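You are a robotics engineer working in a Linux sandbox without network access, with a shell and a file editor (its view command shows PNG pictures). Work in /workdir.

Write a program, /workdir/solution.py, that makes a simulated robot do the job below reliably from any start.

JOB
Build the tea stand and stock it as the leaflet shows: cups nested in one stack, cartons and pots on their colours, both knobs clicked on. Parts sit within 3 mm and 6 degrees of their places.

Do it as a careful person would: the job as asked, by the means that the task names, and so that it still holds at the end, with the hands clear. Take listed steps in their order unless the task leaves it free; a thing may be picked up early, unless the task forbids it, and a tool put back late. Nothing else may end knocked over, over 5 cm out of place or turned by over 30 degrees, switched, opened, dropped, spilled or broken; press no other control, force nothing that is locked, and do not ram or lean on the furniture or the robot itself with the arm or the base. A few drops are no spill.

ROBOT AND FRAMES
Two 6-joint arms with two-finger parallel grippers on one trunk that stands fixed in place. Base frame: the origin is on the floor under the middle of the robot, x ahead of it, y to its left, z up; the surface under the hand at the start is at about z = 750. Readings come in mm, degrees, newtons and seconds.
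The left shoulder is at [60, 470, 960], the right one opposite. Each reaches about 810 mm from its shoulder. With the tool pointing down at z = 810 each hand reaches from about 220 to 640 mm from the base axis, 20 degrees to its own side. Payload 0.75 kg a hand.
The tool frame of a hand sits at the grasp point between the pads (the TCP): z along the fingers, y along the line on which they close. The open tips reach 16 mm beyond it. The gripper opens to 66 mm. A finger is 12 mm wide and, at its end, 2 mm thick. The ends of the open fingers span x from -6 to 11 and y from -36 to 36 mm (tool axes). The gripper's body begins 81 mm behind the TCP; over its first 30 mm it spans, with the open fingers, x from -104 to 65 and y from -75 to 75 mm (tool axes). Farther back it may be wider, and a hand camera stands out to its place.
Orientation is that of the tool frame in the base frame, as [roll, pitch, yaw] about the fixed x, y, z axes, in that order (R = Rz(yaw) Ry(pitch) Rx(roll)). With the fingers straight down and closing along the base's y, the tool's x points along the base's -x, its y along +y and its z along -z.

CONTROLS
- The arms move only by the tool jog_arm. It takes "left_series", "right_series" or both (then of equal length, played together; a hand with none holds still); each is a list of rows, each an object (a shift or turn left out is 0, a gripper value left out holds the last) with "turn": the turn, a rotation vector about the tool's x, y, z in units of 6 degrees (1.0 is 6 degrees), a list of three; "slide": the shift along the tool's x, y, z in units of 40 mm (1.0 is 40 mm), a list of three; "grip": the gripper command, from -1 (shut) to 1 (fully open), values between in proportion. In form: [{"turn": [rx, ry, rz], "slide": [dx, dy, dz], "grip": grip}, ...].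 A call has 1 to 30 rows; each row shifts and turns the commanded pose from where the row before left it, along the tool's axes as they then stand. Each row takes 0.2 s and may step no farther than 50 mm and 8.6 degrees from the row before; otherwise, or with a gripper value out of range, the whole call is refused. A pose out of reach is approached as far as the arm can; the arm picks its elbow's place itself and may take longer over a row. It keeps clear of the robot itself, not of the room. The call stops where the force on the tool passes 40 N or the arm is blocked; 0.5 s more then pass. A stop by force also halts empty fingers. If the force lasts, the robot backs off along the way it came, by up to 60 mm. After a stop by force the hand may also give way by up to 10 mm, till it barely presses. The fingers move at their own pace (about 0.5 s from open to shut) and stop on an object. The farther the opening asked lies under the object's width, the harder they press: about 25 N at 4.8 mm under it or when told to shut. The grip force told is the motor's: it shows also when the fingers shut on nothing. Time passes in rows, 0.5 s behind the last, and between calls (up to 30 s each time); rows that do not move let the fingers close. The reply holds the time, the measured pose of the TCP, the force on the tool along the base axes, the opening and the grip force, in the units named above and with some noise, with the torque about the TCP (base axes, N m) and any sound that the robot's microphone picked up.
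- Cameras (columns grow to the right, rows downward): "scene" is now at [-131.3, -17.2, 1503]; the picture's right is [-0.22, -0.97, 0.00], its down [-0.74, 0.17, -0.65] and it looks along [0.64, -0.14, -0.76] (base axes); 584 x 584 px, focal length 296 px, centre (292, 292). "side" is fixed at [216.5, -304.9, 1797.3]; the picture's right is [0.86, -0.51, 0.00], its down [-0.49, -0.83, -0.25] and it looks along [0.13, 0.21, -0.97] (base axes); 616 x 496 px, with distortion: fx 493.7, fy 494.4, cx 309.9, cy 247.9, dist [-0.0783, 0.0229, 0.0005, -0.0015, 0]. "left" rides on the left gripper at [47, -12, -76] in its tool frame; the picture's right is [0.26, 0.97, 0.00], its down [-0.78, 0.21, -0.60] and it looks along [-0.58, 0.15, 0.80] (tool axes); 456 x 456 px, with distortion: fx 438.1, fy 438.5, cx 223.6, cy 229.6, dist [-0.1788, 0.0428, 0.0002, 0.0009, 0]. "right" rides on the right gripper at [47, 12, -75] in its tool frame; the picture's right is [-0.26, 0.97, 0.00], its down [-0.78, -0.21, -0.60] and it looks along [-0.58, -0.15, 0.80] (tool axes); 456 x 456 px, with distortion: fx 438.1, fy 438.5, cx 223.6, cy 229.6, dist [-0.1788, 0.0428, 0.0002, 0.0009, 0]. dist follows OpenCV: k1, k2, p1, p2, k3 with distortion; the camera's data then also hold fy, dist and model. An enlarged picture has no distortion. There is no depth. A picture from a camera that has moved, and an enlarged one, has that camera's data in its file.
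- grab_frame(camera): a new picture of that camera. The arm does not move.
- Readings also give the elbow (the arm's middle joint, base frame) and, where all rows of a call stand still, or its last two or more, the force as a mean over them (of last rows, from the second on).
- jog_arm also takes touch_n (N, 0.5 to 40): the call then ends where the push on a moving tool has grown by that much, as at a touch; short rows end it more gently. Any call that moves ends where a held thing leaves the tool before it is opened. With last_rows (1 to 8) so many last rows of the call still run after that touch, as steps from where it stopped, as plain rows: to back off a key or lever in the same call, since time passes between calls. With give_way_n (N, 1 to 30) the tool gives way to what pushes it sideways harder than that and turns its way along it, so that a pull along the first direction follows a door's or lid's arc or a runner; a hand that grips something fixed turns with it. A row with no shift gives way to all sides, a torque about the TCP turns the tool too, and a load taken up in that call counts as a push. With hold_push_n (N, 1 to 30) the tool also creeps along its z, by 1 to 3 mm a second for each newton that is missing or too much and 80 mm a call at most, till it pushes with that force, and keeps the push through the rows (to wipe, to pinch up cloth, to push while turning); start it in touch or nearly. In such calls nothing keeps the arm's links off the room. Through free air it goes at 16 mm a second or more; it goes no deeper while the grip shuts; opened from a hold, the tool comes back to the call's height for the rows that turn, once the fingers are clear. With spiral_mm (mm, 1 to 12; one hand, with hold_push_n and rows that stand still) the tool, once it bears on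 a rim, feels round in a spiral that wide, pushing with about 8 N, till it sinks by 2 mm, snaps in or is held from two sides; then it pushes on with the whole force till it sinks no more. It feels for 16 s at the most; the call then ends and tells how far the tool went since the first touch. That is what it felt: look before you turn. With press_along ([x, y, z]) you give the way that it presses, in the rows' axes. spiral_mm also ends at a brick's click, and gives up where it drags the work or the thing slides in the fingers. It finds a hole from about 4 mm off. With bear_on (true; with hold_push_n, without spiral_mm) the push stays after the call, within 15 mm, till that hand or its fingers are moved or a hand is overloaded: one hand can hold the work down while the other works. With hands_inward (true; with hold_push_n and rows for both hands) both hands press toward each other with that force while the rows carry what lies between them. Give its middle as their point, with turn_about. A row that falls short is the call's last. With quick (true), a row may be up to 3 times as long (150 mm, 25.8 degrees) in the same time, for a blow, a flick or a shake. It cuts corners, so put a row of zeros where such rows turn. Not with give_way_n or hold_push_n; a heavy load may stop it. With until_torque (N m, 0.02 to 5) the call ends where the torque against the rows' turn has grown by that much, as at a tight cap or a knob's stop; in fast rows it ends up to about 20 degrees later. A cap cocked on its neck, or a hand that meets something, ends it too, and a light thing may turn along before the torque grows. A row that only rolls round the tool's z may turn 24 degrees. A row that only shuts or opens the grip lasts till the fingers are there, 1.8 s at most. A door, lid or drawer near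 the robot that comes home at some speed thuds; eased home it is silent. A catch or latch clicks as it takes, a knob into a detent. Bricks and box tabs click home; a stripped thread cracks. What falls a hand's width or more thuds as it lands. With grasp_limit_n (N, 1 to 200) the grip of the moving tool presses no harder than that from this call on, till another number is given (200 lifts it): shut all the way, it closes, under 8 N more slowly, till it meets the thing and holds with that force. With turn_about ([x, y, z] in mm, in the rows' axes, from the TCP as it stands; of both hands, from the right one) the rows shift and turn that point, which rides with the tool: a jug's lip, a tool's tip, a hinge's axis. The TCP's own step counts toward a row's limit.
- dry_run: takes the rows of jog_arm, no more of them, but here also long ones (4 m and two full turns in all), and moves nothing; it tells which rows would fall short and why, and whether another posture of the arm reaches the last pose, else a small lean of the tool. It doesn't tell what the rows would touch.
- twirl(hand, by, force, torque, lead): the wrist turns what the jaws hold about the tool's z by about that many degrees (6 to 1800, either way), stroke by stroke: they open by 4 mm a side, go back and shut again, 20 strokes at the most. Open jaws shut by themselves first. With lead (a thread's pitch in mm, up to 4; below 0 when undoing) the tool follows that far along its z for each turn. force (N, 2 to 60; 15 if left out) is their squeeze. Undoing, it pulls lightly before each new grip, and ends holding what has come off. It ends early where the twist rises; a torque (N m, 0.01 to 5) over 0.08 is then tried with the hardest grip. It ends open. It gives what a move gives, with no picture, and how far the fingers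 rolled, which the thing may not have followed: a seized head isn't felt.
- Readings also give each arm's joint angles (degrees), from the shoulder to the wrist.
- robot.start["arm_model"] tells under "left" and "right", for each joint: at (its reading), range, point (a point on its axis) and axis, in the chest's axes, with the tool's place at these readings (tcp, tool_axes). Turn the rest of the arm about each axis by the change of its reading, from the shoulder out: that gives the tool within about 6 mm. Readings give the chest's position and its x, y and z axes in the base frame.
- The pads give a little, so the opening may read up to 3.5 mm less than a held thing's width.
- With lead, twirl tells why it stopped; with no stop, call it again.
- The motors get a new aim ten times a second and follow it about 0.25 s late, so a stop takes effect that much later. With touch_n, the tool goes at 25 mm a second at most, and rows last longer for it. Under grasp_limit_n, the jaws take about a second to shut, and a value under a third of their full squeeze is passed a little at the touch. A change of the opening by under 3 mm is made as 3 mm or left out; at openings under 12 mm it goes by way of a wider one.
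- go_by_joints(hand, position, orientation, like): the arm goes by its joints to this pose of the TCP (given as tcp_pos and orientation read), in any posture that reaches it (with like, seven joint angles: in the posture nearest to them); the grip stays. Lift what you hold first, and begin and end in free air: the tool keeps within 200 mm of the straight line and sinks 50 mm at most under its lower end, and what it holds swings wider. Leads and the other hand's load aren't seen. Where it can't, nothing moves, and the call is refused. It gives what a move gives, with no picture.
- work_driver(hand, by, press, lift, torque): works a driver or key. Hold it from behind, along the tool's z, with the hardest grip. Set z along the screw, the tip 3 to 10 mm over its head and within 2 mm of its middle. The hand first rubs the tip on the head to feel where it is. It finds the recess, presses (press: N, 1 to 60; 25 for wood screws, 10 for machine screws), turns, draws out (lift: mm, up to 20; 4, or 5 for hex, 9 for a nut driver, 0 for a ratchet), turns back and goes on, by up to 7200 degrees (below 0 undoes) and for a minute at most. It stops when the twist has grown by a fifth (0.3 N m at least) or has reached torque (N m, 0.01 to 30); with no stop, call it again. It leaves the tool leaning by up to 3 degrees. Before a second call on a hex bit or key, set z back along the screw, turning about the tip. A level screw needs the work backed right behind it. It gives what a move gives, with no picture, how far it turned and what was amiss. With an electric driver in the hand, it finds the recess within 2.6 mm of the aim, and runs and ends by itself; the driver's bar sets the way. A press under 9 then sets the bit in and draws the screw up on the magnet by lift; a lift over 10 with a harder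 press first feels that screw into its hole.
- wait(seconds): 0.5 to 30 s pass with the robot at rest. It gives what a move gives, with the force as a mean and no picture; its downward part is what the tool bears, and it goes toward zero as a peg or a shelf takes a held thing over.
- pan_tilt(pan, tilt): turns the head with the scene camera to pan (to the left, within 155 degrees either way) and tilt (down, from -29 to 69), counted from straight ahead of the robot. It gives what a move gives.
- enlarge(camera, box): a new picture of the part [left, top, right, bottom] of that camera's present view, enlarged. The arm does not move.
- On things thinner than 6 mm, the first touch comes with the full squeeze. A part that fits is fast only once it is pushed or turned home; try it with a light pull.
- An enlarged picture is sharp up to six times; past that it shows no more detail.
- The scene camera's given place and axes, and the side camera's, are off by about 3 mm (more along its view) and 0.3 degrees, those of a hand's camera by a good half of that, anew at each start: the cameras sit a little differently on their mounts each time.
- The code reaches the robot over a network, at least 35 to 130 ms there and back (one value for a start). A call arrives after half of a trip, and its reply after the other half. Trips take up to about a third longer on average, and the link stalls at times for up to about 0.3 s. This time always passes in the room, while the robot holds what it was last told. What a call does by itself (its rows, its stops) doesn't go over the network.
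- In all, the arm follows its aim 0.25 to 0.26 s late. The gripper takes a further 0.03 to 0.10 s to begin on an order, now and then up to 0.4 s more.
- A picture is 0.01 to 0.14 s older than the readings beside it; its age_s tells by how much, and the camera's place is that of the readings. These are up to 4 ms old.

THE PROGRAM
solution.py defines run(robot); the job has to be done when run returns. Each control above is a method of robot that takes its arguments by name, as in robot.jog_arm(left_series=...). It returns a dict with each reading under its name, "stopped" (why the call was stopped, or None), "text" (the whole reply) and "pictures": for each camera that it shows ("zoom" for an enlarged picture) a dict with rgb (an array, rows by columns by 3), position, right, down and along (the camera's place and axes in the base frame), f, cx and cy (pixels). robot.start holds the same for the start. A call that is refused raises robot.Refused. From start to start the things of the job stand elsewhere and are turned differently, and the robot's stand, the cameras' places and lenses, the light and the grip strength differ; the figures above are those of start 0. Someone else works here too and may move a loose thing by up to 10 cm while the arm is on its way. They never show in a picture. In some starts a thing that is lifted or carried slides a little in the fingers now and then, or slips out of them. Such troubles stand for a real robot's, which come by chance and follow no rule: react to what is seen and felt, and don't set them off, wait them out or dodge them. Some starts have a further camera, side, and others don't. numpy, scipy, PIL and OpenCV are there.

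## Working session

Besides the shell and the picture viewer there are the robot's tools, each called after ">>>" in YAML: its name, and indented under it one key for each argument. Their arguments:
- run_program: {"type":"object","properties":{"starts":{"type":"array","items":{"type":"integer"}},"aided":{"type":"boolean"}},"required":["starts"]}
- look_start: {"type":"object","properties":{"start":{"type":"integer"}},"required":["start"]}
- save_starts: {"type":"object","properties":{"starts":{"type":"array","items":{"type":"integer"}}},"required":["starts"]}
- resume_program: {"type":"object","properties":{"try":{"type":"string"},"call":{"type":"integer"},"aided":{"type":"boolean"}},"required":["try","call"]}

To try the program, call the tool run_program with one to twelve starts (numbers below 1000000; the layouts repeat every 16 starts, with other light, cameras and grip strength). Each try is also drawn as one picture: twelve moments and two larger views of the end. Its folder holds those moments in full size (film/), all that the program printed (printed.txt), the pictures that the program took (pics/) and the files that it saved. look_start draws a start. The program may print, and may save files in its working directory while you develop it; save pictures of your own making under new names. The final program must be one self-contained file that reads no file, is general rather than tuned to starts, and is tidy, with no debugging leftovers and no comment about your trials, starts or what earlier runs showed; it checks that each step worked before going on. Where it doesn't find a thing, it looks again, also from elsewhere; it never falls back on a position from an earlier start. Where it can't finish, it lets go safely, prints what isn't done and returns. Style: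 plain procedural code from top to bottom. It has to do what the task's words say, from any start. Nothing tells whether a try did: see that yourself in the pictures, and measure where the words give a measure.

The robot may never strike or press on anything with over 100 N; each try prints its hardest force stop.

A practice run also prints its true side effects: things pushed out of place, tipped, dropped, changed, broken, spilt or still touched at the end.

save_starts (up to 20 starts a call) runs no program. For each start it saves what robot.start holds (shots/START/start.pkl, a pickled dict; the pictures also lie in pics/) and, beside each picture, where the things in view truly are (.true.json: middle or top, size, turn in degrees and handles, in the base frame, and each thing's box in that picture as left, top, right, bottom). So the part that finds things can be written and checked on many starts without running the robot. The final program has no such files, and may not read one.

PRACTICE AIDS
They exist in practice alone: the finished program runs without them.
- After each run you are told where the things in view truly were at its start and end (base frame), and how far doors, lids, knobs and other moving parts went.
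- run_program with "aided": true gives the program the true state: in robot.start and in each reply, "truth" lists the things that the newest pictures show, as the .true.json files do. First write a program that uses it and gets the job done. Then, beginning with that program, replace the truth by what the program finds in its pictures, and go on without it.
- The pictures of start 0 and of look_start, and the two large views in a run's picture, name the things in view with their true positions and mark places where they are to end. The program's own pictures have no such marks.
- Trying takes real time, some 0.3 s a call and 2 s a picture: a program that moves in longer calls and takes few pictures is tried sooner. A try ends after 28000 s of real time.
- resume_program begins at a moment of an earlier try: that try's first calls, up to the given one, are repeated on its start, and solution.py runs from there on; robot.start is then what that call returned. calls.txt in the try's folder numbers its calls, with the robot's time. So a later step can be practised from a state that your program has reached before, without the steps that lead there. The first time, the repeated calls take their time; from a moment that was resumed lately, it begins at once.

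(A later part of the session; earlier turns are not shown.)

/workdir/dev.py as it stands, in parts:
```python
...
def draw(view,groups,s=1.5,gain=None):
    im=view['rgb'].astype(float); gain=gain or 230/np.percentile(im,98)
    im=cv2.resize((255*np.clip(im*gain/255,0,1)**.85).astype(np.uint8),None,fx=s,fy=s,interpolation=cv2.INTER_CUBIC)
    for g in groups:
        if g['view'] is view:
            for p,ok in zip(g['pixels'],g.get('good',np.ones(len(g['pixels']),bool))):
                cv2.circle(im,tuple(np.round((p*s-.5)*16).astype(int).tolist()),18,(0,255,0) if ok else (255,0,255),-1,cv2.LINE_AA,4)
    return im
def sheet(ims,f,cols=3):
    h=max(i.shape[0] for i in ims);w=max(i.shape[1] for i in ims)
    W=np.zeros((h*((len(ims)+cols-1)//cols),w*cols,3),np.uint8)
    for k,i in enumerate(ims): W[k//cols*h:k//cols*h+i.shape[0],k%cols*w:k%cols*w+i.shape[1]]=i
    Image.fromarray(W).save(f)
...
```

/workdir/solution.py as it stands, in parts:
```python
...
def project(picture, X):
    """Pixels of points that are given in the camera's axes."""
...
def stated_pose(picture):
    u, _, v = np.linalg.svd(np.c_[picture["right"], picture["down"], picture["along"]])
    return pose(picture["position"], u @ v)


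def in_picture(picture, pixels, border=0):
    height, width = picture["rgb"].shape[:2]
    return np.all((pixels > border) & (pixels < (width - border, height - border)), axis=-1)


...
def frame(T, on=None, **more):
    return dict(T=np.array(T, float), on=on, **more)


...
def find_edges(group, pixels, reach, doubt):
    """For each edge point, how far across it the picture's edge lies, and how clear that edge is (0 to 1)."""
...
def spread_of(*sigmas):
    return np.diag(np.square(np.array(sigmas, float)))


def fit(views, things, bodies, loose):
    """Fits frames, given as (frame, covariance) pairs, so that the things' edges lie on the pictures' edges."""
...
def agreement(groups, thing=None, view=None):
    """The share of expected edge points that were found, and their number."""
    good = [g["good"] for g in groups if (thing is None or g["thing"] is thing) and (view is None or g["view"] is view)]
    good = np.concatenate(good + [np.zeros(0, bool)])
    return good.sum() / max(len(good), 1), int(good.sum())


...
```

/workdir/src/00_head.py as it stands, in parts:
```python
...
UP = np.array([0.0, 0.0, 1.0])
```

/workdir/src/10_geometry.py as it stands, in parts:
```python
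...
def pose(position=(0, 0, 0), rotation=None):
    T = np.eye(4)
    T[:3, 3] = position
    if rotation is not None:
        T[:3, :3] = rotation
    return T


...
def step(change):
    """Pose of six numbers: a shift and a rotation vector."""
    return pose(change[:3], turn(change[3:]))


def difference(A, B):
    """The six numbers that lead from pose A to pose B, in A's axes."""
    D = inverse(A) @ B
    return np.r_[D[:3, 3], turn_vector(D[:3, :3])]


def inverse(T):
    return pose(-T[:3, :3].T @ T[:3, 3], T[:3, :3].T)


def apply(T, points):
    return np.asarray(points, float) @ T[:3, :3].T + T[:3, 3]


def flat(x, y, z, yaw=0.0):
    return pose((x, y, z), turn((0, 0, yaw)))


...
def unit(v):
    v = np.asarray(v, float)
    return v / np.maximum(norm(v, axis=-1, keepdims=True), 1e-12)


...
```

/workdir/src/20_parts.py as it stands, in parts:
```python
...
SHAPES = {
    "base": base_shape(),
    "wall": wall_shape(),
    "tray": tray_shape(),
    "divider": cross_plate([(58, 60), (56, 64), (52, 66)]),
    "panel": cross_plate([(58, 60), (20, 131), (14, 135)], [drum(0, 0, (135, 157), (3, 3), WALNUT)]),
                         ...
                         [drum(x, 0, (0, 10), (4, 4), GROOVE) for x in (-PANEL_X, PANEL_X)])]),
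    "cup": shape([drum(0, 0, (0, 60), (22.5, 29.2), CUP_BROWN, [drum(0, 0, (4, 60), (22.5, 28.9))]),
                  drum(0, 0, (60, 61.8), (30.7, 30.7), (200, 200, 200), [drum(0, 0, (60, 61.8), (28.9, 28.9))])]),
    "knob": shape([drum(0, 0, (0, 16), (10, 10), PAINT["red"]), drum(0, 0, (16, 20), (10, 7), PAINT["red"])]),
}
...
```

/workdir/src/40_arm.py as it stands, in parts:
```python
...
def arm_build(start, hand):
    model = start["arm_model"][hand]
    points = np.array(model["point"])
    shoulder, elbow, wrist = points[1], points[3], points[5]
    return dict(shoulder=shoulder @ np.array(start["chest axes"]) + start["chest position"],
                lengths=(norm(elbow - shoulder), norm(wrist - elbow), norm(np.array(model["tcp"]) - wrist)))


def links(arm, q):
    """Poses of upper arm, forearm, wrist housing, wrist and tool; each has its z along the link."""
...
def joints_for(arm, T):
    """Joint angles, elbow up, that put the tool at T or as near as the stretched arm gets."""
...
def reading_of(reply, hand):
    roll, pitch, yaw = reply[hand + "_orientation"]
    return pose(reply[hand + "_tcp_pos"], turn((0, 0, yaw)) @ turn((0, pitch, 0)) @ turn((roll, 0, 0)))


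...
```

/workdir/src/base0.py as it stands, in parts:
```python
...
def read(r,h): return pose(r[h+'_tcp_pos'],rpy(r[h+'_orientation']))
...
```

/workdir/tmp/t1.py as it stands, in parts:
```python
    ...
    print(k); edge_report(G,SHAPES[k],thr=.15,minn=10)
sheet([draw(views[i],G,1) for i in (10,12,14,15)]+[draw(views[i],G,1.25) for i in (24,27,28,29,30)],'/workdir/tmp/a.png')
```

```bash
cd /workdir; python3 - <<'EOF'
s=open('src/20_parts.py').read()
s=s.replace("(58, 60), (56, 64), (52, 66)","(58, 60), (52, 66)").replace("(0, 60), (22.5, 29.2)","(0, 60), (22.5, 29.6)").replace('(0, 16), (10, 10)','(0, 15.5), (9.9, 9.9)').replace('(16, 20), (10, 7)','(15.5, 20), (9.9, 7)')
open('src/20_parts.py','w').write(s)
EOF
cat > tmp/t3.py <<'EOF'
exec(open('/workdir/dev.py').read())
def th(k,T): return frame(T,shape=SHAPES[k],kind=k)
out={}
for st in (0,3,9,14):
    start,log=pickle.load(open(f'/workdir/runs/005_start{st}/log.pkl','rb'))
    tb=[t for t in start['truth'] if t['name']=='stand base'][0]
    B=flat(tb['centre'][0],tb['centre'][1],755,tb['yaw'])
    base=th('base',B); tray=th('tray',B)
    T=[th('wall',B@flat(0,y,0)) for y in (-92.8,-145.7)]+[th('rail',B@flat(0,103,16))]+[th(k,B@flat(x+.5,51.1,0,90)) for k,x in (('divider',205),('divider',245),('panel',285),('panel',325))]
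    things=[base]+T; bodies=things+[tray]
    res=[]
    for p in log:
        if p['tag'] in('scene','finger'): continue
        f=frame(stated_pose(p)); v=dict(p,frame=f)
        for sg in ((6,6,6,3,3,3),(4,4,4,2,2,2),(2,2,2,1,1,1)):
            G,_=fit([v],things,bodies,[(f,spread_of(*sg))])
            if sg[0]<6 and agreement(G)[0]>.7: break
        res.append(dict({k:v for k,v in p.items() if k!='rgb'},true=f['T'],ag=agreement(G),sd=np.sqrt(np.diag(f['covariance']))))
    out[st]=(start,res)
pickle.dump(out,open('/workdir/tmp/e2.pkl','wb'))
EOF
export OMP_NUM_THREADS=1 OPENBLAS_NUM_THREADS=1; time python3 tmp/t3.py
cat > tmp/t4.py <<'EOF'
exec(open('/workdir/dev.py').read())
out=pickle.load(open('/workdir/tmp/e2.pkl','rb'))
for st in (0,):
    start,res=out[st]
    for h in ('right','left'):
        arm=arm_build(start,h); print(st,h,arm)
        for p in res:
            if p['hand']!=h: continue
            Tr=reading_of(p['r'],h); M=inverse(Tr)@stated_pose(p); Tt=p['true']@inverse(M)
            q=joints_for(arm,Tr)
            print(p['tag'][:8].ljust(8),'%.2f'%p['ag'][0],np.round(q).astype(int),'lead',joints_for(arm,p['cmd'])-q,'err',joints_for(arm,Tt)-q)
EOF
python3 tmp/t4.py
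```

```text
0 right {'shoulder': array([  59.8, -470. ,  959.8]), 'lengths': (np.float64(305.82444310420965), np.float64(299.99143321101684), np.float64(199.7367016849933))}
pose     0.85 [42 20 91 17 55 40] lead [-0.05  0.64 -0.83  0.29 -0.04  0.2 ] err [-0.18 -0.64  0.37  0.79 -1.18  2.4 ]
pose     0.89 [ 39  23  86   9  44 119] lead [-0.28  0.47  0.36  0.18 -0.26  0.33] err [ 0.28 -0.66  0.58  0.18 -1.19  3.11]
pose     0.90 [ 30  31  79  30  38 147] lead [-0.28  0.36  0.52  0.63 -0.45  0.19] err [ 0.21 -1.08  1.32  0.59 -1.77  2.52]
dither+1 0.88 [ 30  31  80  30  38 147] lead [ 0.32  0.31 -0.6   0.28 -0.39  0.39] err [ 0.19 -1.05  1.27  0.58 -1.78  2.55]
dither-1 0.88 [ 30  32  79  31  38 148] lead [-0.17 -0.99  0.3  -0.27 -0.36 -0.55] err [ 0.16 -1.06  1.34  0.78 -1.78  2.41]
dither+1 0.88 [ 30  31  80  30  37 147] lead [ 0.23  0.33 -0.52  0.26  0.    0.31] err [ 0.21 -1.06  1.33  0.6  -1.81  2.51]
dither-1 0.88 [ 30  33  78  31  38 148] lead [ 0.04 -1.25  0.86 -0.14 -0.79 -0.2 ] err [ 0.21 -1.    1.25  0.66 -1.78  2.55]
waited   0.88 [ 30  33  79  31  38 147] lead [ 0.09 -1.11  0.55 -0.23 -0.58  0.14] err [ 0.21 -1.    1.22  0.6  -1.78  2.55]
pose     0.80 [ 60  21  90 -20  57  89] lead [ 0.33 -0.93  0.75 -0.18 -0.63 -0.27] err [-0.01 -0.49 -0.11  0.92 -0.68  2.39]
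pose     0.82 [ 55  17 101  -7  36  77] lead [-0.17  0.16  0.89  0.61 -0.79 -0.24] err [ 0.05 -0.61  0.08  0.74 -0.82  2.6 ]
pose     0.84 [  51   32   76  -31   50 -165] lead [-0.1   0.25 -0.14 -0.5  -0.4   0.16] err [ 0.31 -0.7   0.66  0.63 -1.07  2.93]
pose     0.83 [ 50  23  88 -10  62  66] lead [-0.21 -0.88  0.44  0.28 -0.31  0.65] err [ 0.05 -0.38 -0.24  0.74 -0.58  2.43]
pose     0.83 [  41   22   94  -17   36 -130] lead [-0.17  0.51  0.05 -0.12 -0.04 -0.49] err [ 0.39 -0.72  0.64  0.56 -1.23  3.06]
pose     0.85 [ 56  18  98 -12  42 106] lead [ 0.27  0.15  0.53  0.59 -0.09  0.25] err [ 0.14 -0.57  0.13  0.75 -0.92  2.66]
dither+1 0.82 [ 56  18  99 -12  42 106] lead [ 0.23  0.28 -0.82  0.58  0.34  0.28] err [ 0.15 -0.62  0.13  0.77 -0.79  2.67]
dither-1 0.81 [ 57  19  98 -12  42 107] lead [-0.36 -0.86  0.31  0.57 -0.15 -0.83] err [ 0.2  -0.53 -0.02  0.8  -0.69  2.72]
dither+1 0.83 [ 57  18  99 -11  42 106] lead [ 0.18  0.3  -0.67  0.48 -0.03  0.34] err [ 0.15 -0.64  0.12  0.72 -0.77  2.65]
dither-1 0.81 [ 57  19  99 -12  42 108] lead [-0.28 -0.66 -0.12  0.6   0.07 -1.12] err [ 0.17 -0.52  0.    0.75 -0.7   2.78]
waited   0.82 [ 57  18  99 -12  42 108] lead [-0.26 -0.56 -0.29  0.74  0.23 -1.08] err [ 0.14 -0.55  0.03  0.75 -0.71  2.72]
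pose     0.82 [19 37 77 43 68 93] lead [ 0.11  0.47 -0.93  0.38  0.21  0.11] err [-0.06 -0.99  1.32  0.53 -1.64  2.16]
pose     0.91 [ 36   1 120  -6  32 -39] lead [ 0.23 -0.5   0.48 -0.31 -0.42 -0.4 ] err [ 0.09 -0.5  -0.07  1.09 -0.83  2.35]
pose     0.79 [44 25 85 16 48 67] lead [ 0.18  0.35 -0.39  0.54 -0.43  0.31] err [-0.04 -0.6   0.41  0.58 -1.16  2.64]
pose     0.90 [ 51  17  92 -14  68 -20] lead [ 0.08 -0.6   0.24 -0.03 -0.07 -0.71] err [-0.04 -0.32 -0.32  1.09 -0.9   2.22]
pose     0.86 [34 38 71 25 57 78] lead [-0.21  0.46 -0.6   0.07 -0.19  0.21] err [ 0.02 -0.87  1.06  0.52 -1.66  2.5 ]
0 left {'shoulder': array([ 59.8, 470. , 959.8]), 'lengths': (np.float64(305.8664577883623), np.float64(299.9737655195867), np.float64(199.75650177153182))}
pose     0.85 [-61  46  62  -5  36 -62] lead [-0.12  1.19 -1.93  0.24  0.49 -0.52] err [ 0.21  0.52 -0.65 -0.74  0.25  0.87]
pose     0.84 [-62  38  71  38  44  17] lead [-0.18 -0.84  0.11  0.25 -0.07  0.61] err [ 0.02  0.46 -0.28 -0.05 -0.09  0.1 ]
pose     0.77 [-54  43  59 -32  50 -30] lead [ 0.21  0.53  0.36 -0.47 -0.3  -0.21] err [ 0.21  0.52 -0.54 -0.64  0.13  0.76]
dither+1 0.78 [-54  43  60 -33  50 -30] lead [-0.15  0.33 -0.37  0.76 -0.26 -0.02] err [ 0.17  0.58 -0.63 -0.57  0.11  0.63]
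dither-1 0.78 [-54  45  58 -32  51 -30] lead [-0.2  -0.87  0.95 -0.32 -0.54  0.06] err [ 0.16  0.59 -0.76 -0.42  0.28  0.6 ]
dither+1 0.80 [-54  44  60 -33  50 -30] lead [ 0.06 -0.07 -0.65  0.6   0.12  0.3 ] err [ 0.14  0.6  -0.71 -0.49  0.18  0.55]
dither-1 0.78 [-54  44  59 -33  50 -29] lead [-0.32 -0.6   0.2   0.26 -0.22 -0.61] err [ 0.15  0.61 -0.73 -0.52  0.21  0.62]
waited   0.78 [-54  44  59 -33  50 -30] lead [-0.24 -0.6   0.22  0.11 -0.27 -0.31] err [ 0.13  0.63 -0.77 -0.47  0.21  0.51]
pose     0.84 [-42  42  69 -44  51   7] lead [-0.13  0.69  0.37 -0.13 -0.64  0.43] err [ 0.05  0.49 -0.59 -0.41 -0.05  0.46]
pose     0.84 [-57  59  28 -12  82 -61] lead [-0.03 -0.27  1.    0.32 -0.95 -0.27] err [ 0.17  0.7  -0.89 -0.56  0.29  0.61]
pose     0.82 [-59  40  68 -11  49 -54] lead [-0.11 -1.23  0.77 -0.24 -0.47  0.39] err [ 0.18  0.65 -0.81 -0.5   0.34  0.59]
pose     0.82 [ -52   62   32  -20   53 -155] lead [ 0.33  0.12  0.05 -0.3  -0.54 -0.22] err [ 0.09  0.38 -0.27 -0.37 -0.14  0.67]
pose     0.86 [-47  41  70 -36  46 -50] lead [ 0.37 -0.88 -0.34  0.35  0.43  0.1 ] err [ 0.2   0.6  -0.67 -0.53  0.14  0.63]
pose     0.88 [ -72   70   20   29   52 -148] lead [ 0.06 -1.06  2.28  0.52 -1.6  -0.86] err [ 0.25  0.6  -0.86 -0.88  0.23  0.99]
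dither+1 0.88 [ -72   70   22   29   51 -148] lead [ 0.21 -1.08  0.84  0.44 -0.76 -0.08] err [ 0.25  0.51 -0.63 -0.83  0.06  0.9 ]
dither-1 0.89 [ -72   71   19   30   52 -148] lead [-0.13 -2.44  3.19  0.18 -1.6  -1.03] err [ 0.24  0.63 -0.9  -0.84  0.17  0.97]
dither+1 0.89 [ -72   69   22   30   51 -148] lead [ 0.04 -0.42  0.53  0.34 -0.64 -0.12] err [ 0.26  0.57 -0.83 -1.08  0.11  1.  ]
dither-1 0.89 [ -72   71   21   30   51 -148] lead [-0.1  -2.08  1.97  0.13 -1.19 -0.65] err [ 0.24  0.71 -1.09 -0.76  0.32  1.07]
waited   0.89 [ -72   71   21   30   51 -148] lead [-0.08 -1.85  1.53  0.24 -0.95 -0.48] err [ 0.25  0.68 -1.03 -0.85  0.29  1.01]
pose     0.83 [-46  63  30 -38  70 -88] lead [ 0.07 -1.45  0.67 -0.26  0.12  0.65] err [ 0.13  0.53 -0.56 -0.45  0.05  0.59]
pose     0.83 [-52  55  42  16  44 103] lead [-0.16 -1.53  0.77  0.25 -0.61  0.36] err [ 0.05  0.36 -0.17 -0.19 -0.27  0.26]
pose     0.90 [-51  38  74  -5  36  58] lead [ 0.24 -1.11  0.91 -0.38 -0.81 -0.07] err [ 0.03  0.51 -0.41 -0.25 -0.17  0.35]
pose     0.86 [-57  39  70 -29  35 -69] lead [-0.32  0.49  0.5  -0.1  -0.38 -0.51] err [ 0.24  0.52 -0.6  -0.5   0.22  0.71]
pose     0.91 [-63  46  54  11  67  19] lead [-0.24  0.27  0.39  0.01 -0.26  0.61] err [ 0.12  0.44 -0.21 -0.4  -0.33  0.47]
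real	2m21.490s
user	2m21.317s
sys	0m1.534s
```

```bash
cd /workdir; cat > tmp/t4.py <<'EOF'
exec(open('/workdir/dev.py').read())
from scipy.optimize import least_squares
out=pickle.load(open('/workdir/tmp/e2.pkl','rb'))
def gtorque(arm,q):
    L=links(arm,q); up,fo,ho,wr,to=L
    ms=[(0.8,apply(up,[0,0,200])),(0.32,apply(fo,[0,0,100])),(.41,apply(fo,[0,0,260])),(.115,apply(wr,[0,0,45])),(.25,apply(to,[0,0,-110])),(.17,apply(to,[-70,0,-110])),(.17,apply(to,[0,0,-50]))]
    first=[0,0,1,2,3,4]
    ax=[(UP,up[:3,3]),(up[:3,1],up[:3,3]),(fo[:3,1],fo[:3,3]),(fo[:3,2],fo[:3,3]),(wr[:3,1],wr[:3,3]),(to[:3,2],to[:3,3])]
    return np.array([sum(np.cross(p-o,[0,0,-9.81e-3*m])@a for m,p in ms[k:]) for (a,o),k in zip(ax,first)])
for st in out:
    start,res=out[st]
    for h in ('right','left'):
        arm=arm_build(start,h)
        D=[p for p in res if p['hand']==h and p['ag'][0]>.6]
        Tr=[reading_of(p['r'],h) for p in D]; M=inverse(Tr[0])@stated_pose(D[0]); Q=[joints_for(arm,T) for T in Tr]; TG=[gtorque(arm,q) for q in Q]
        for name,sg in (('offs',[0,0,0,0]),('flex',[1,0,0,0]),('+sign',[1,1,0,0]),('+gain',[1,0,1,0]),('+all',[1,1,1,0])):
            sig=np.r_[[2,2,2,.3,.3,.5],[1.5]*6,[2,2,2,.2,.2,.2],np.array([1e-3,.2,.2,1,1,1])*sg[0]+1e-6,np.array([.3]*6)*sg[1]+1e-6,np.array([.02]*6)*sg[2]+1e-6]
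            def f(x):
                x=x*sig; r=[]
                for p,q,tg in zip(D,Q,TG):
                    T=pose(arm['shoulder'])@step(x[:6])@pose(-arm['shoulder'])@links(arm,q+x[6:12]+x[18:24]*tg+x[24:30]*np.tanh(tg/.02)+x[30:36]*(q-np.mean(Q,0)))[-1]@M@step(x[12:18])
                    r.append(difference(T@inverse(M),p['true']@inverse(M))/[.3,.3,.3,.08,.08,.08])
                return np.r_[np.ravel(r),x/sig]
            s=least_squares(f,np.zeros(36),loss='soft_l1',max_nfev=8); r=s.fun[:-36].reshape(-1,6)*[.3,.3,.3,.08,.08,.08]; x=s.x*sig
            if name in('offs','flex','+all'): print(st,h[0],len(D),name,'rms',np.sqrt((r**2).mean(0)),*(('off',x[6:12],'mount',x[12:18],'flex',x[19:24]) if name=='flex' else ('sign',x[25:30],'gain',x[30:36]*100) if name=='+all' else ()))
EOF
time python3 tmp/t4.py
```

```text
0 r 24 offs rms [0.34 0.27 0.25 0.09 0.11 0.05]
0 r 24 flex rms [1.07 0.56 0.33 0.12 0.11 0.07] off [-0.03 -0.69  0.35  0.61 -1.3   2.45] mount [ 0.83  1.65 -0.16 -0.04  0.01  0.05] flex [ 0.03  0.03  0.33 -0.12  0.04]
0 r 24 +all rms [0.53 0.39 0.28 0.12 0.17 0.06] sign [-0.02  0.01  0.01 -0.03  0.03] gain [ 0.49  0.14 -0.9  -0.66 -0.57  0.06]
0 l 24 offs rms [0.19 0.21 0.25 0.07 0.06 0.05]
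0 l 24 flex rms [0.61 0.47 0.4  0.14 0.13 0.08] off [ 0.06  0.17 -0.22 -0.36 -0.05  0.5 ] mount [-0.36  0.04  0.22  0.01 -0.01  0.01] flex [ 0.02 -0.01 -0.03 -0.01 -0.01]
0 l 24 +all rms [0.2  0.18 0.25 0.14 0.09 0.04] sign [ 0.01 -0.    0.02 -0.01  0.01] gain [-0.52 -0.37 -0.18 -0.06  0.21 -0.03]
3 r 24 offs rms [0.27 0.3  0.22 0.09 0.11 0.07]
3 r 24 flex rms [0.46 0.4  0.37 0.16 0.17 0.08] off [ 0.72  0.21 -0.35 -2.48  0.13  0.51] mount [ 0.35  1.2   0.56 -0.15 -0.07 -0.05] flex [ 0.03 -0.02 -0.11 -0.05  0.02]
3 r 24 +all rms [0.24 0.31 0.32 0.1  0.13 0.14] sign [ 0.01 -0.   -0.   -0.    0.06] gain [-0.45 -0.12 -0.02 -0.22 -0.04 -0.21]
3 l 24 offs rms [0.22 0.24 0.19 0.09 0.06 0.05]
3 l 24 flex rms [0.23 0.26 0.2  0.1  0.06 0.05] off [ 0.07  0.34 -0.09  0.99 -0.03 -0.35] mount [ 0.37  2.89 -2.15  0.2  -0.06 -0.06] flex [-0.   -0.02 -0.19  0.04 -0.17]
3 l 24 +all rms [0.46 0.4  0.34 0.24 0.27 0.08] sign [-0.    0.    0.01 -0.01  0.07] gain [ 0.3   0.1   0.24 -0.22 -0.02  0.06]
9 r 24 offs rms [1.27 0.86 0.39 0.12 0.16 0.05]
9 r 24 flex rms [1.72 2.21 0.84 0.22 0.26 0.08] off [ 0.01  0.11 -0.21 -1.03  0.95  0.48] mount [-0.08  0.35  0.2  -0.03 -0.02 -0.  ] flex [ 0.02 -0.01 -0.11  0.08  0.01]
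9 r 24 +all rms [1.61 1.96 0.87 0.22 0.27 0.07] sign [ 0.   -0.01 -0.04  0.03  0.01] gain [-0.51 -0.   -0.28  0.09  0.1  -0.01]
9 l 24 offs rms [1.96 1.63 0.95 0.25 0.44 0.58]
9 l 24 flex rms [3.31 2.61 2.08 1.37 1.53 0.47] off [-0.21  0.45  0.08  1.9   1.37  0.91] mount [-0.1  -0.31 -0.16  0.01  0.01  0.03] flex [ 0.04  0.    0.11  0.08 -0.01]
9 l 24 +all rms [2.26 1.9  1.31 0.98 0.99 0.4 ] sign [ 0.02 -0.02  0.04  0.08  0.01] gain [-0.72 -0.2   0.44  0.61  0.    0.08]
14 r 24 offs rms [0.78 1.01 0.54 0.24 0.2  0.36]
14 r 24 flex rms [0.65 0.88 0.5  0.22 0.18 0.45] off [-0.08 -0.69  0.68  1.6  -2.27  5.85] mount [ 0.53  0.44 -0.5  -0.03 -0.02  0.11] flex [-0.01  0.05  0.29 -0.13  0.04]
14 r 24 +all rms [0.77 0.81 0.46 0.3  0.17 0.47] sign [-0.03  0.03  0.05 -0.09  0.09] gain [ 0.55  0.41 -0.32 -0.28 -0.3   0.01]
14 l 24 offs rms [0.6  1.13 0.3  0.15 0.33 0.17]
14 l 24 flex rms [0.79 0.87 0.37 0.17 0.27 0.2 ] off [-0.85 -0.45  0.84  1.15 -2.79  0.82] mount [ 1.71 -0.33 -0.2  -0.05 -0.01 -0.01] flex [-0.02  0.05  0.22 -0.34 -0.04]
14 l 24 +all rms [0.94 1.02 0.38 0.22 0.33 0.17] sign [-0.02  0.03  0.03 -0.11 -0.01] gain [ 0.06  0.29  0.07 -0.21  0.14 -0.18]
real	2m35.519s
user	2m35.367s
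sys	0m0.185s
```

```bash
cd /workdir; export OMP_NUM_THREADS=1 OPENBLAS_NUM_THREADS=1; python3 - <<'EOF'
s=open('tmp/t4.py').read().split("for st in out:")[0]
s+='''
def twists(arm,q):
    up,fo,ho,wr,to=links(arm,q)
    ax=[(UP,up[:3,3]),(up[:3,1],up[:3,3]),(fo[:3,1],fo[:3,3]),(fo[:3,2],fo[:3,3]),(wr[:3,1],wr[:3,3]),(to[:3,2],to[:3,3])]
    R=to[:3,:3]
    Jq=np.array([np.r_[np.radians(np.cross(a,to[:3,3]-o))@R,a@R] for a,o in ax]).T
    Jb=np.array([np.r_[e@R,0,0,0] for e in np.eye(3)]+[np.r_[np.radians(np.cross(e,to[:3,3]-arm['shoulder']))@R,e@R] for e in np.eye(3)]).T
    return Jq,Jb
for st in out:
    start,res=out[st]
    for h in ('right','left'):
        arm=arm_build(start,h)
        D=[p for p in res if p['hand']==h and p['ag'][0]>.6]
        Tr=[reading_of(p['r'],h) for p in D]; M=inverse(Tr[0])@stated_pose(D[0]); Q=[joints_for(arm,T) for T in Tr]; TG=[gtorque(arm,q) for q in Q]
        Jm=np.array([difference(np.eye(4),M@step(e*.01)@inverse(M))*100 for e in np.eye(6)]).T
        JJ=[twists(arm,q) for q in Q]; W=np.tile([.3,.3,.3,.08,.08,.08],len(D))
        A=np.vstack([np.hstack([Jb,Jq,Jm,Jq*tg,Jq*np.tanh(tg/.02),Jq*(q-np.mean(Q,0))]) for (Jq,Jb),q,tg in zip(JJ,Q,TG)])/W[:,None]
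        for name,sg in (('offs',[0,0,0,0]),('flex',[1,0,0,0]),('+all',[1,1,1,0])):
            sig=np.r_[[2,2,2,.3,.3,.5],[2.5]*6,[2,2,2,.2,.2,.2],np.array([1e-3,.2,.2,1,1,1])*sg[0]+1e-6,np.array([.3]*6)*sg[1]+1e-6,np.array([.02]*6)*sg[2]+1e-6]
            x=np.zeros(36)
            for it in range(7):
                r=np.ravel([difference(pose(arm['shoulder'])@step(x[:6])@pose(-arm['shoulder'])@links(arm,q+x[6:12]+x[18:24]*tg+x[24:30]*np.tanh(tg/.02)+x[30:36]*(q-np.mean(Q,0)))[-1]@M@step(x[12:18])@inverse(M),p['true']@inverse(M)) for p,q,tg in zip(D,Q,TG)])/W
                w=np.repeat(1/(1+(r.reshape(-1,6)**2).mean(1)/(4 if it else 1e6)),6)
                x=x+np.linalg.solve((A.T*w)@A+np.diag(sig**-2),A.T@(w*r)-x/sig**2)
            r=(r*W).reshape(-1,6)
            print(st,h[0],name,'med',np.median(abs(r),0),*(('off',x[6:12],'mount',x[12:15],'flex',x[19:24]) if name=='flex' else ('sign',x[25:30],'gain',x[30:36]*100) if name=='+all' else ()))
        for p,rr,q in zip(D,r,Q):
            if norm(rr[:3])>1.2 or norm(rr[3:])>.4: print('    ',p['tag'],np.round(p['ag'],2),rr,p['sd'][:3])
'''
open('tmp/t4.py','w').write(s)
EOF
time python3 tmp/t4.py
```

```text
0 r offs med [0.12 0.2  0.16 0.05 0.06 0.03]
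0 r flex med [0.12 0.21 0.15 0.05 0.06 0.03] off [-0.46 -0.59 -0.13  0.46 -1.2   2.09] mount [ 0.42  2.38 -0.28] flex [-0.01  0.02 -0.12 -0.13  0.77]
0 r +all med [0.13 0.16 0.16 0.04 0.05 0.02] sign [ 0.   -0.   -0.04 -0.    0.01] gain [-0.57  0.41 -0.19 -0.19  0.1  -0.01]
0 l offs med [0.1  0.16 0.13 0.04 0.04 0.04]
0 l flex med [0.08 0.14 0.15 0.03 0.04 0.03] off [ 0.14  0.07 -0.45 -0.57  0.1   0.72] mount [-0.91 -0.01  1.34] flex [-0.01  0.06 -0.21 -0.34  0.34]
0 l +all med [0.1  0.12 0.13 0.03 0.05 0.03] sign [ 0.    0.    0.01 -0.    0.  ] gain [-0.11 -0.2  -0.44  0.34  0.11 -0.03]
3 r offs med [0.21 0.17 0.15 0.07 0.06 0.04]
3 r flex med [0.17 0.2  0.17 0.06 0.07 0.03] off [ 0.96 -0.81 -0.25 -2.56  0.12  0.68] mount [ 0.48  1.31 -0.48] flex [ 0.01  0.11 -0.2  -0.6   0.06]
3 r +all med [0.14 0.17 0.18 0.06 0.07 0.04] sign [-0.01 -0.   -0.01  0.07  0.02] gain [-0.37 -0.08 -0.16  0.23 -0.04 -0.06]
3 l offs med [0.13 0.09 0.1  0.03 0.04 0.03]
3 l flex med [0.12 0.09 0.1  0.03 0.04 0.03] off [ 0.07  0.32 -0.31  1.06 -0.05 -0.37] mount [ 0.29  2.84 -2.2 ] flex [-0.01  0.05 -0.2  -0.06 -0.39]
3 l +all med [0.11 0.09 0.07 0.03 0.04 0.03] sign [ 0.   -0.01  0.01 -0.03  0.01] gain [-0.35 -0.4   0.09 -0.01  0.11  0.04]
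9 r offs med [0.16 0.21 0.19 0.11 0.07 0.04]
9 r flex med [0.16 0.21 0.23 0.09 0.08 0.04] off [ 0.33 -0.97 -0.13 -1.46  1.3   0.91] mount [-1.74  2.44  0.57] flex [ 0.02  0.07 -0.14 -0.36 -0.16]
9 r +all med [0.15 0.19 0.25 0.09 0.07 0.02] sign [-0.01  0.   -0.05  0.02 -0.  ] gain [-0.47 -0.61 -0.19  0.15  0.11 -0.05]
9 l offs med [0.12 0.1  0.12 0.03 0.04 0.02]
9 l flex med [0.12 0.11 0.14 0.03 0.04 0.02] off [-1.13  0.27 -0.08  3.67  2.58 -1.04] mount [-0.04 -0.53 -1.87] flex [-0.02  0.11 -0.04  0.1  -0.32]
9 l +all med [0.15 0.08 0.13 0.05 0.04 0.02] sign [ 0.02 -0.   -0.03 -0.03  0.06] gain [-0.45  0.92 -0.01 -0.42  0.38  0.07]
14 r offs med [0.25 0.28 0.25 0.09 0.09 0.09]
14 r flex med [0.25 0.27 0.26 0.11 0.08 0.08] off [-0.57 -0.38 -0.44  1.47 -2.02  5.09] mount [ 0.65  0.68 -0.82] flex [-0.02  0.12  0.37 -0.46 -0.97]
14 r +all med [0.21 0.22 0.27 0.11 0.09 0.06] sign [-0.01 -0.    0.02 -0.01 -0.03] gain [-0.47 -0.7  -0.2  -0.1   0.31 -0.07]
     pose [   0.85 1022.  ] [-0.32 -1.51 -0.39 -0.27  0.19 -0.33] [0.28 0.24 0.06]
14 l offs med [0.23 0.23 0.15 0.04 0.04 0.11]
14 l flex med [0.22 0.23 0.14 0.04 0.04 0.12] off [-0.5  -0.49 -0.14  1.1  -2.26  1.21] mount [ 2.24 -0.52 -0.16] flex [ 0.    0.07  0.07 -0.09 -0.61]
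14 l +all med [0.24 0.19 0.21 0.04 0.04 0.1 ] sign [-0.    0.   -0.06 -0.04 -0.04] gain [-0.51  0.07 -0.08  0.47  0.48 -0.05]
     pose [   0.87 1261.  ] [ 0.53 -1.12 -0.02 -0.08 -0.32  0.09] [0.13 0.17 0.08]
real	0m4.967s
user	0m4.847s
sys	0m0.104s
```

```bash
cd /workdir; export OMP_NUM_THREADS=1 OPENBLAS_NUM_THREADS=1; cat > tmp/t5.py <<'EOF'
exec(open('/workdir/dev.py').read())
from scipy.optimize import least_squares
mounts={(0,'right'):[.42,2.38,-.28],(0,'left'):[-.91,0,1.34],(3,'right'):[.48,1.31,-.48],(3,'left'):[.29,2.84,-2.2],(9,'right'):[-1.74,2.44,.57],(9,'left'):[-.04,-.53,-1.87],(14,'right'):[.65,.68,-.82],(14,'left'):[2.24,-.52,-.16]}
V=[]
for st in (0,3,9,14):
    start,log=pickle.load(open(f'/workdir/runs/005_start{st}/log.pkl','rb'))
    for p in log:
        if p['tag']=='finger':
            h=p['hand']; m=start['arm_model'][h]; u,_,v=np.linalg.svd(np.array(m['tool_axes']).T)
            M0=inverse(pose(np.array(m['tcp'])+start['chest position'],u@v))@stated_pose(start['pictures'][h])
            V.append(dict(p,key=(st,h),M0=M0,w=p['r'][h+'_gripper_width']))
print(V[0]['M0'],V[4]['M0'],V[8]['M0'],[v['w'] for v in V[:8]])
keys=list(mounts)
# params: xa xb ztip y0 t  sxa(outer +x slope) sxb syin syout
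p0=np.array([7.5,-2.5,16,0,1.2,.28,-.29,.07,.45])
def pts(p,w,side):
    xa,xb,zt,y0,t,sa,sb,si,so=p; d=np.linspace(2,36,14); u=np.linspace(.15,.85,6)
    L=[(np.c_[xb+sb*d,y0+si*d,zt-d],[sb,si,-1],-1),(np.c_[xa+sa*d,y0+t+so*d,zt-d],[sa,so,-1],1),(np.c_[xb+(xa-xb)*u,y0+0*u,zt+0*u],[1,0,0],0)]
    return [((a+[0,w/2,0])*[1,side,1],np.array(b)*[1,side,1]) for a,b,c in L]
def pix(v,x,side):
    k=keys.index(v['key']); C=inverse(v['M0']@step(x[9+6*k:15+6*k]))
    P=pts(x[:9],v['w'],side); A=np.vstack([a for a,b in P]); B=np.vstack([a+.1*b for a,b in P])
    a=project(v,apply(C,A)); return a,unit(project(v,apply(C,B))-a)[:,::-1]*[1,-1]
x0=np.r_[p0,np.ravel([mounts[k]+[0,0,0] for k in keys])]; x=x0.copy()
sig=np.r_[3,3,3,1,1,.1,.1,.1,.2,np.tile([.4,.4,.4,.17,.17,.17],8)]
U=[v for v in V if v['w']>40]
for reach in (12,6,3,2):
    obs=[]
    for v in U:
        for side in(1,-1):
            a,n=pix(v,x,side); mid=project(v,apply(inverse(v['M0']),[[3,side*(v['w']/2+5),-5]]))[0]
            n=n*np.sign(((a-mid)*n).sum(1))[:,None]
            if True:
                n[:14]*=np.sign((n[:14]*(a[:14]-a[14:28])).sum(1))[:,None]; n[14:28]*=np.sign((n[14:28]*(a[14:28]-a[:14])).sum(1))[:,None]
            g=dict(view=v,across=n,change=np.ones((len(a),3)))
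            m,c=find_edges(g,a,reach,reach); c=c*in_picture(v,a,4); obs.append((v,side,a+m[:,None]*n,n,c))
    def f(x): return np.r_[np.concatenate([((pix(v,x,s)[0]-t)*n).sum(1)*c/.7 for v,s,t,n,c in obs]),(x-x0)/sig]
    r=least_squares(f,x,loss='cauchy',x_scale=sig); x=r.x; print(reach,x[:9].round(3).tolist(),np.median(abs(r.fun[:-57][r.fun[:-57]!=0]))*.7)
print((x-x0)[9:].reshape(8,6))
ims=[]
for v in V[:8]:
    ims.append(draw(v,[dict(view=v,pixels=pix(v,x,s)[0]) for s in(1,-1)],1))
sheet(ims,'/workdir/tmp/a.png',4)
EOF
python3 tmp/t5.py
```

```text
[[ -0.26  -0.78  -0.58  47.53]
 [  0.97  -0.2   -0.15  11.14]
 [  0.    -0.6    0.8  -75.07]
 [  0.     0.     0.     1.  ]] [[  0.26  -0.78  -0.58  48.01]
 [  0.97   0.21   0.15 -11.82]
 [  0.    -0.6    0.8  -75.9 ]
 [  0.     0.     0.     1.  ]] [[ -0.26  -0.78  -0.58  46.11]
 [  0.97  -0.21  -0.15  12.85]
 [ -0.    -0.6    0.8  -75.17]
 [  0.     0.     0.     1.  ]] [66.0, 43.0, 23.0, 6.0, 66.0, 43.0, 23.0, 6.0]
12 [8.055, -1.793, 15.189, -0.023, 2.583, 0.2, -0.354, 0.097, 0.435] 0.0886833358911493
6 [8.069, -1.685, 15.258, -0.014, 2.475, 0.204, -0.355, 0.097, 0.422] 0.06674891481085991
3 [8.081, -1.668, 15.266, -0.016, 2.496, 0.204, -0.356, 0.098, 0.422] 0.06152221231354312
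2 [8.08, -1.667, 15.265, -0.016, 2.5, 0.204, -0.356, 0.098, 0.422] 0.059289323307861005
[[ 0.25  0.07 -0.83 -0.09 -0.03  0.09]
 [-0.4   0.46 -0.23  0.02  0.06 -0.11]
 [-1.4  -0.59  0.59 -0.09 -0.13 -0.04]
 [-0.16 -0.19  0.33  0.12 -0.06  0.  ]
 [ 1.46 -0.95 -0.54  0.05 -0.1  -0.05]
 [-1.05  1.53  0.33  0.18  0.16 -0.07]
 [-1.87  0.8   1.85 -0.12 -0.02  0.06]
 [ 0.03 -0.17 -0.38 -0.16  0.06  0.05]]
```

View /workdir/tmp/a.png

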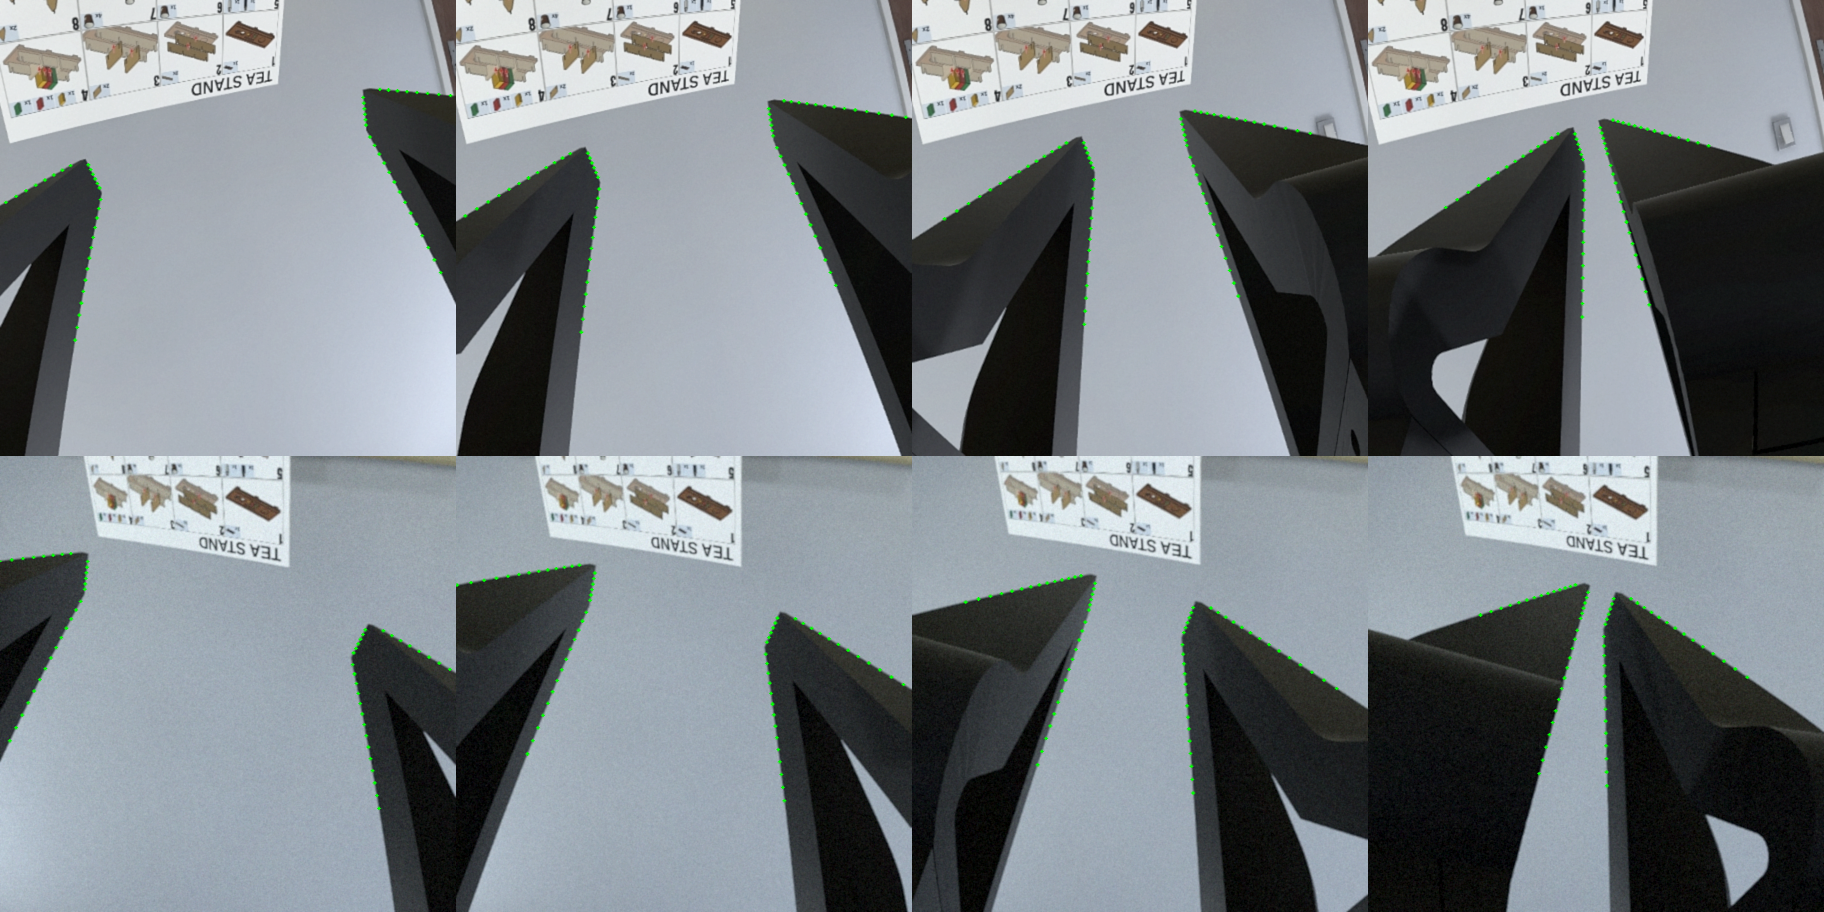

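>>> look_start:
  start: 12

```text
time_s: 0.0
left_tcp_pos: [337.7, 104.3, 1046.2]
left_orientation: [179.0, -0.8, 179.8]
left_contact_force: [0.4, 0.5, -0.8]
left_ft_torque: [-0.01, 0.0, 0.0]
left_gripper_width: 66.0
left_finger_force: 0.0
left_joint angles: [52.8, 21.4, 0.0, 63.2, 0.0, 96.7, 52.5]
left_elbow: [160.2, 339.1, 1218.0]
right_tcp_pos: [367.1, -198.2, 1035.2]
right_orientation: [-179.2, -1.0, -179.8]
right_contact_force: [0.0, -0.3, 0.2]
right_ft_torque: [-0.04, -0.02, 0.03]
right_gripper_width: 66.0
right_finger_force: 0.1
right_joint angles: [41.5, 10.8, 0.0, 80.8, 0.1, 89.7, 41.2]
right_elbow: [145.9, -393.9, 1243.8]
chest position: [-0.0, -0.1, 960.1]
chest axes: [[1.0, 0.0, 0.0], [0.0, 1.0, 0.0], [0.0, 0.0, 1.0]]
head pan, tilt: [-1.6, 53.7]
pictures: runs/006_start12/pics/000_scene.png, runs/006_start12/pics/000_right.png, runs/006_start12/pics/000_left.png, runs/006_start12/pics/000_side.png
```

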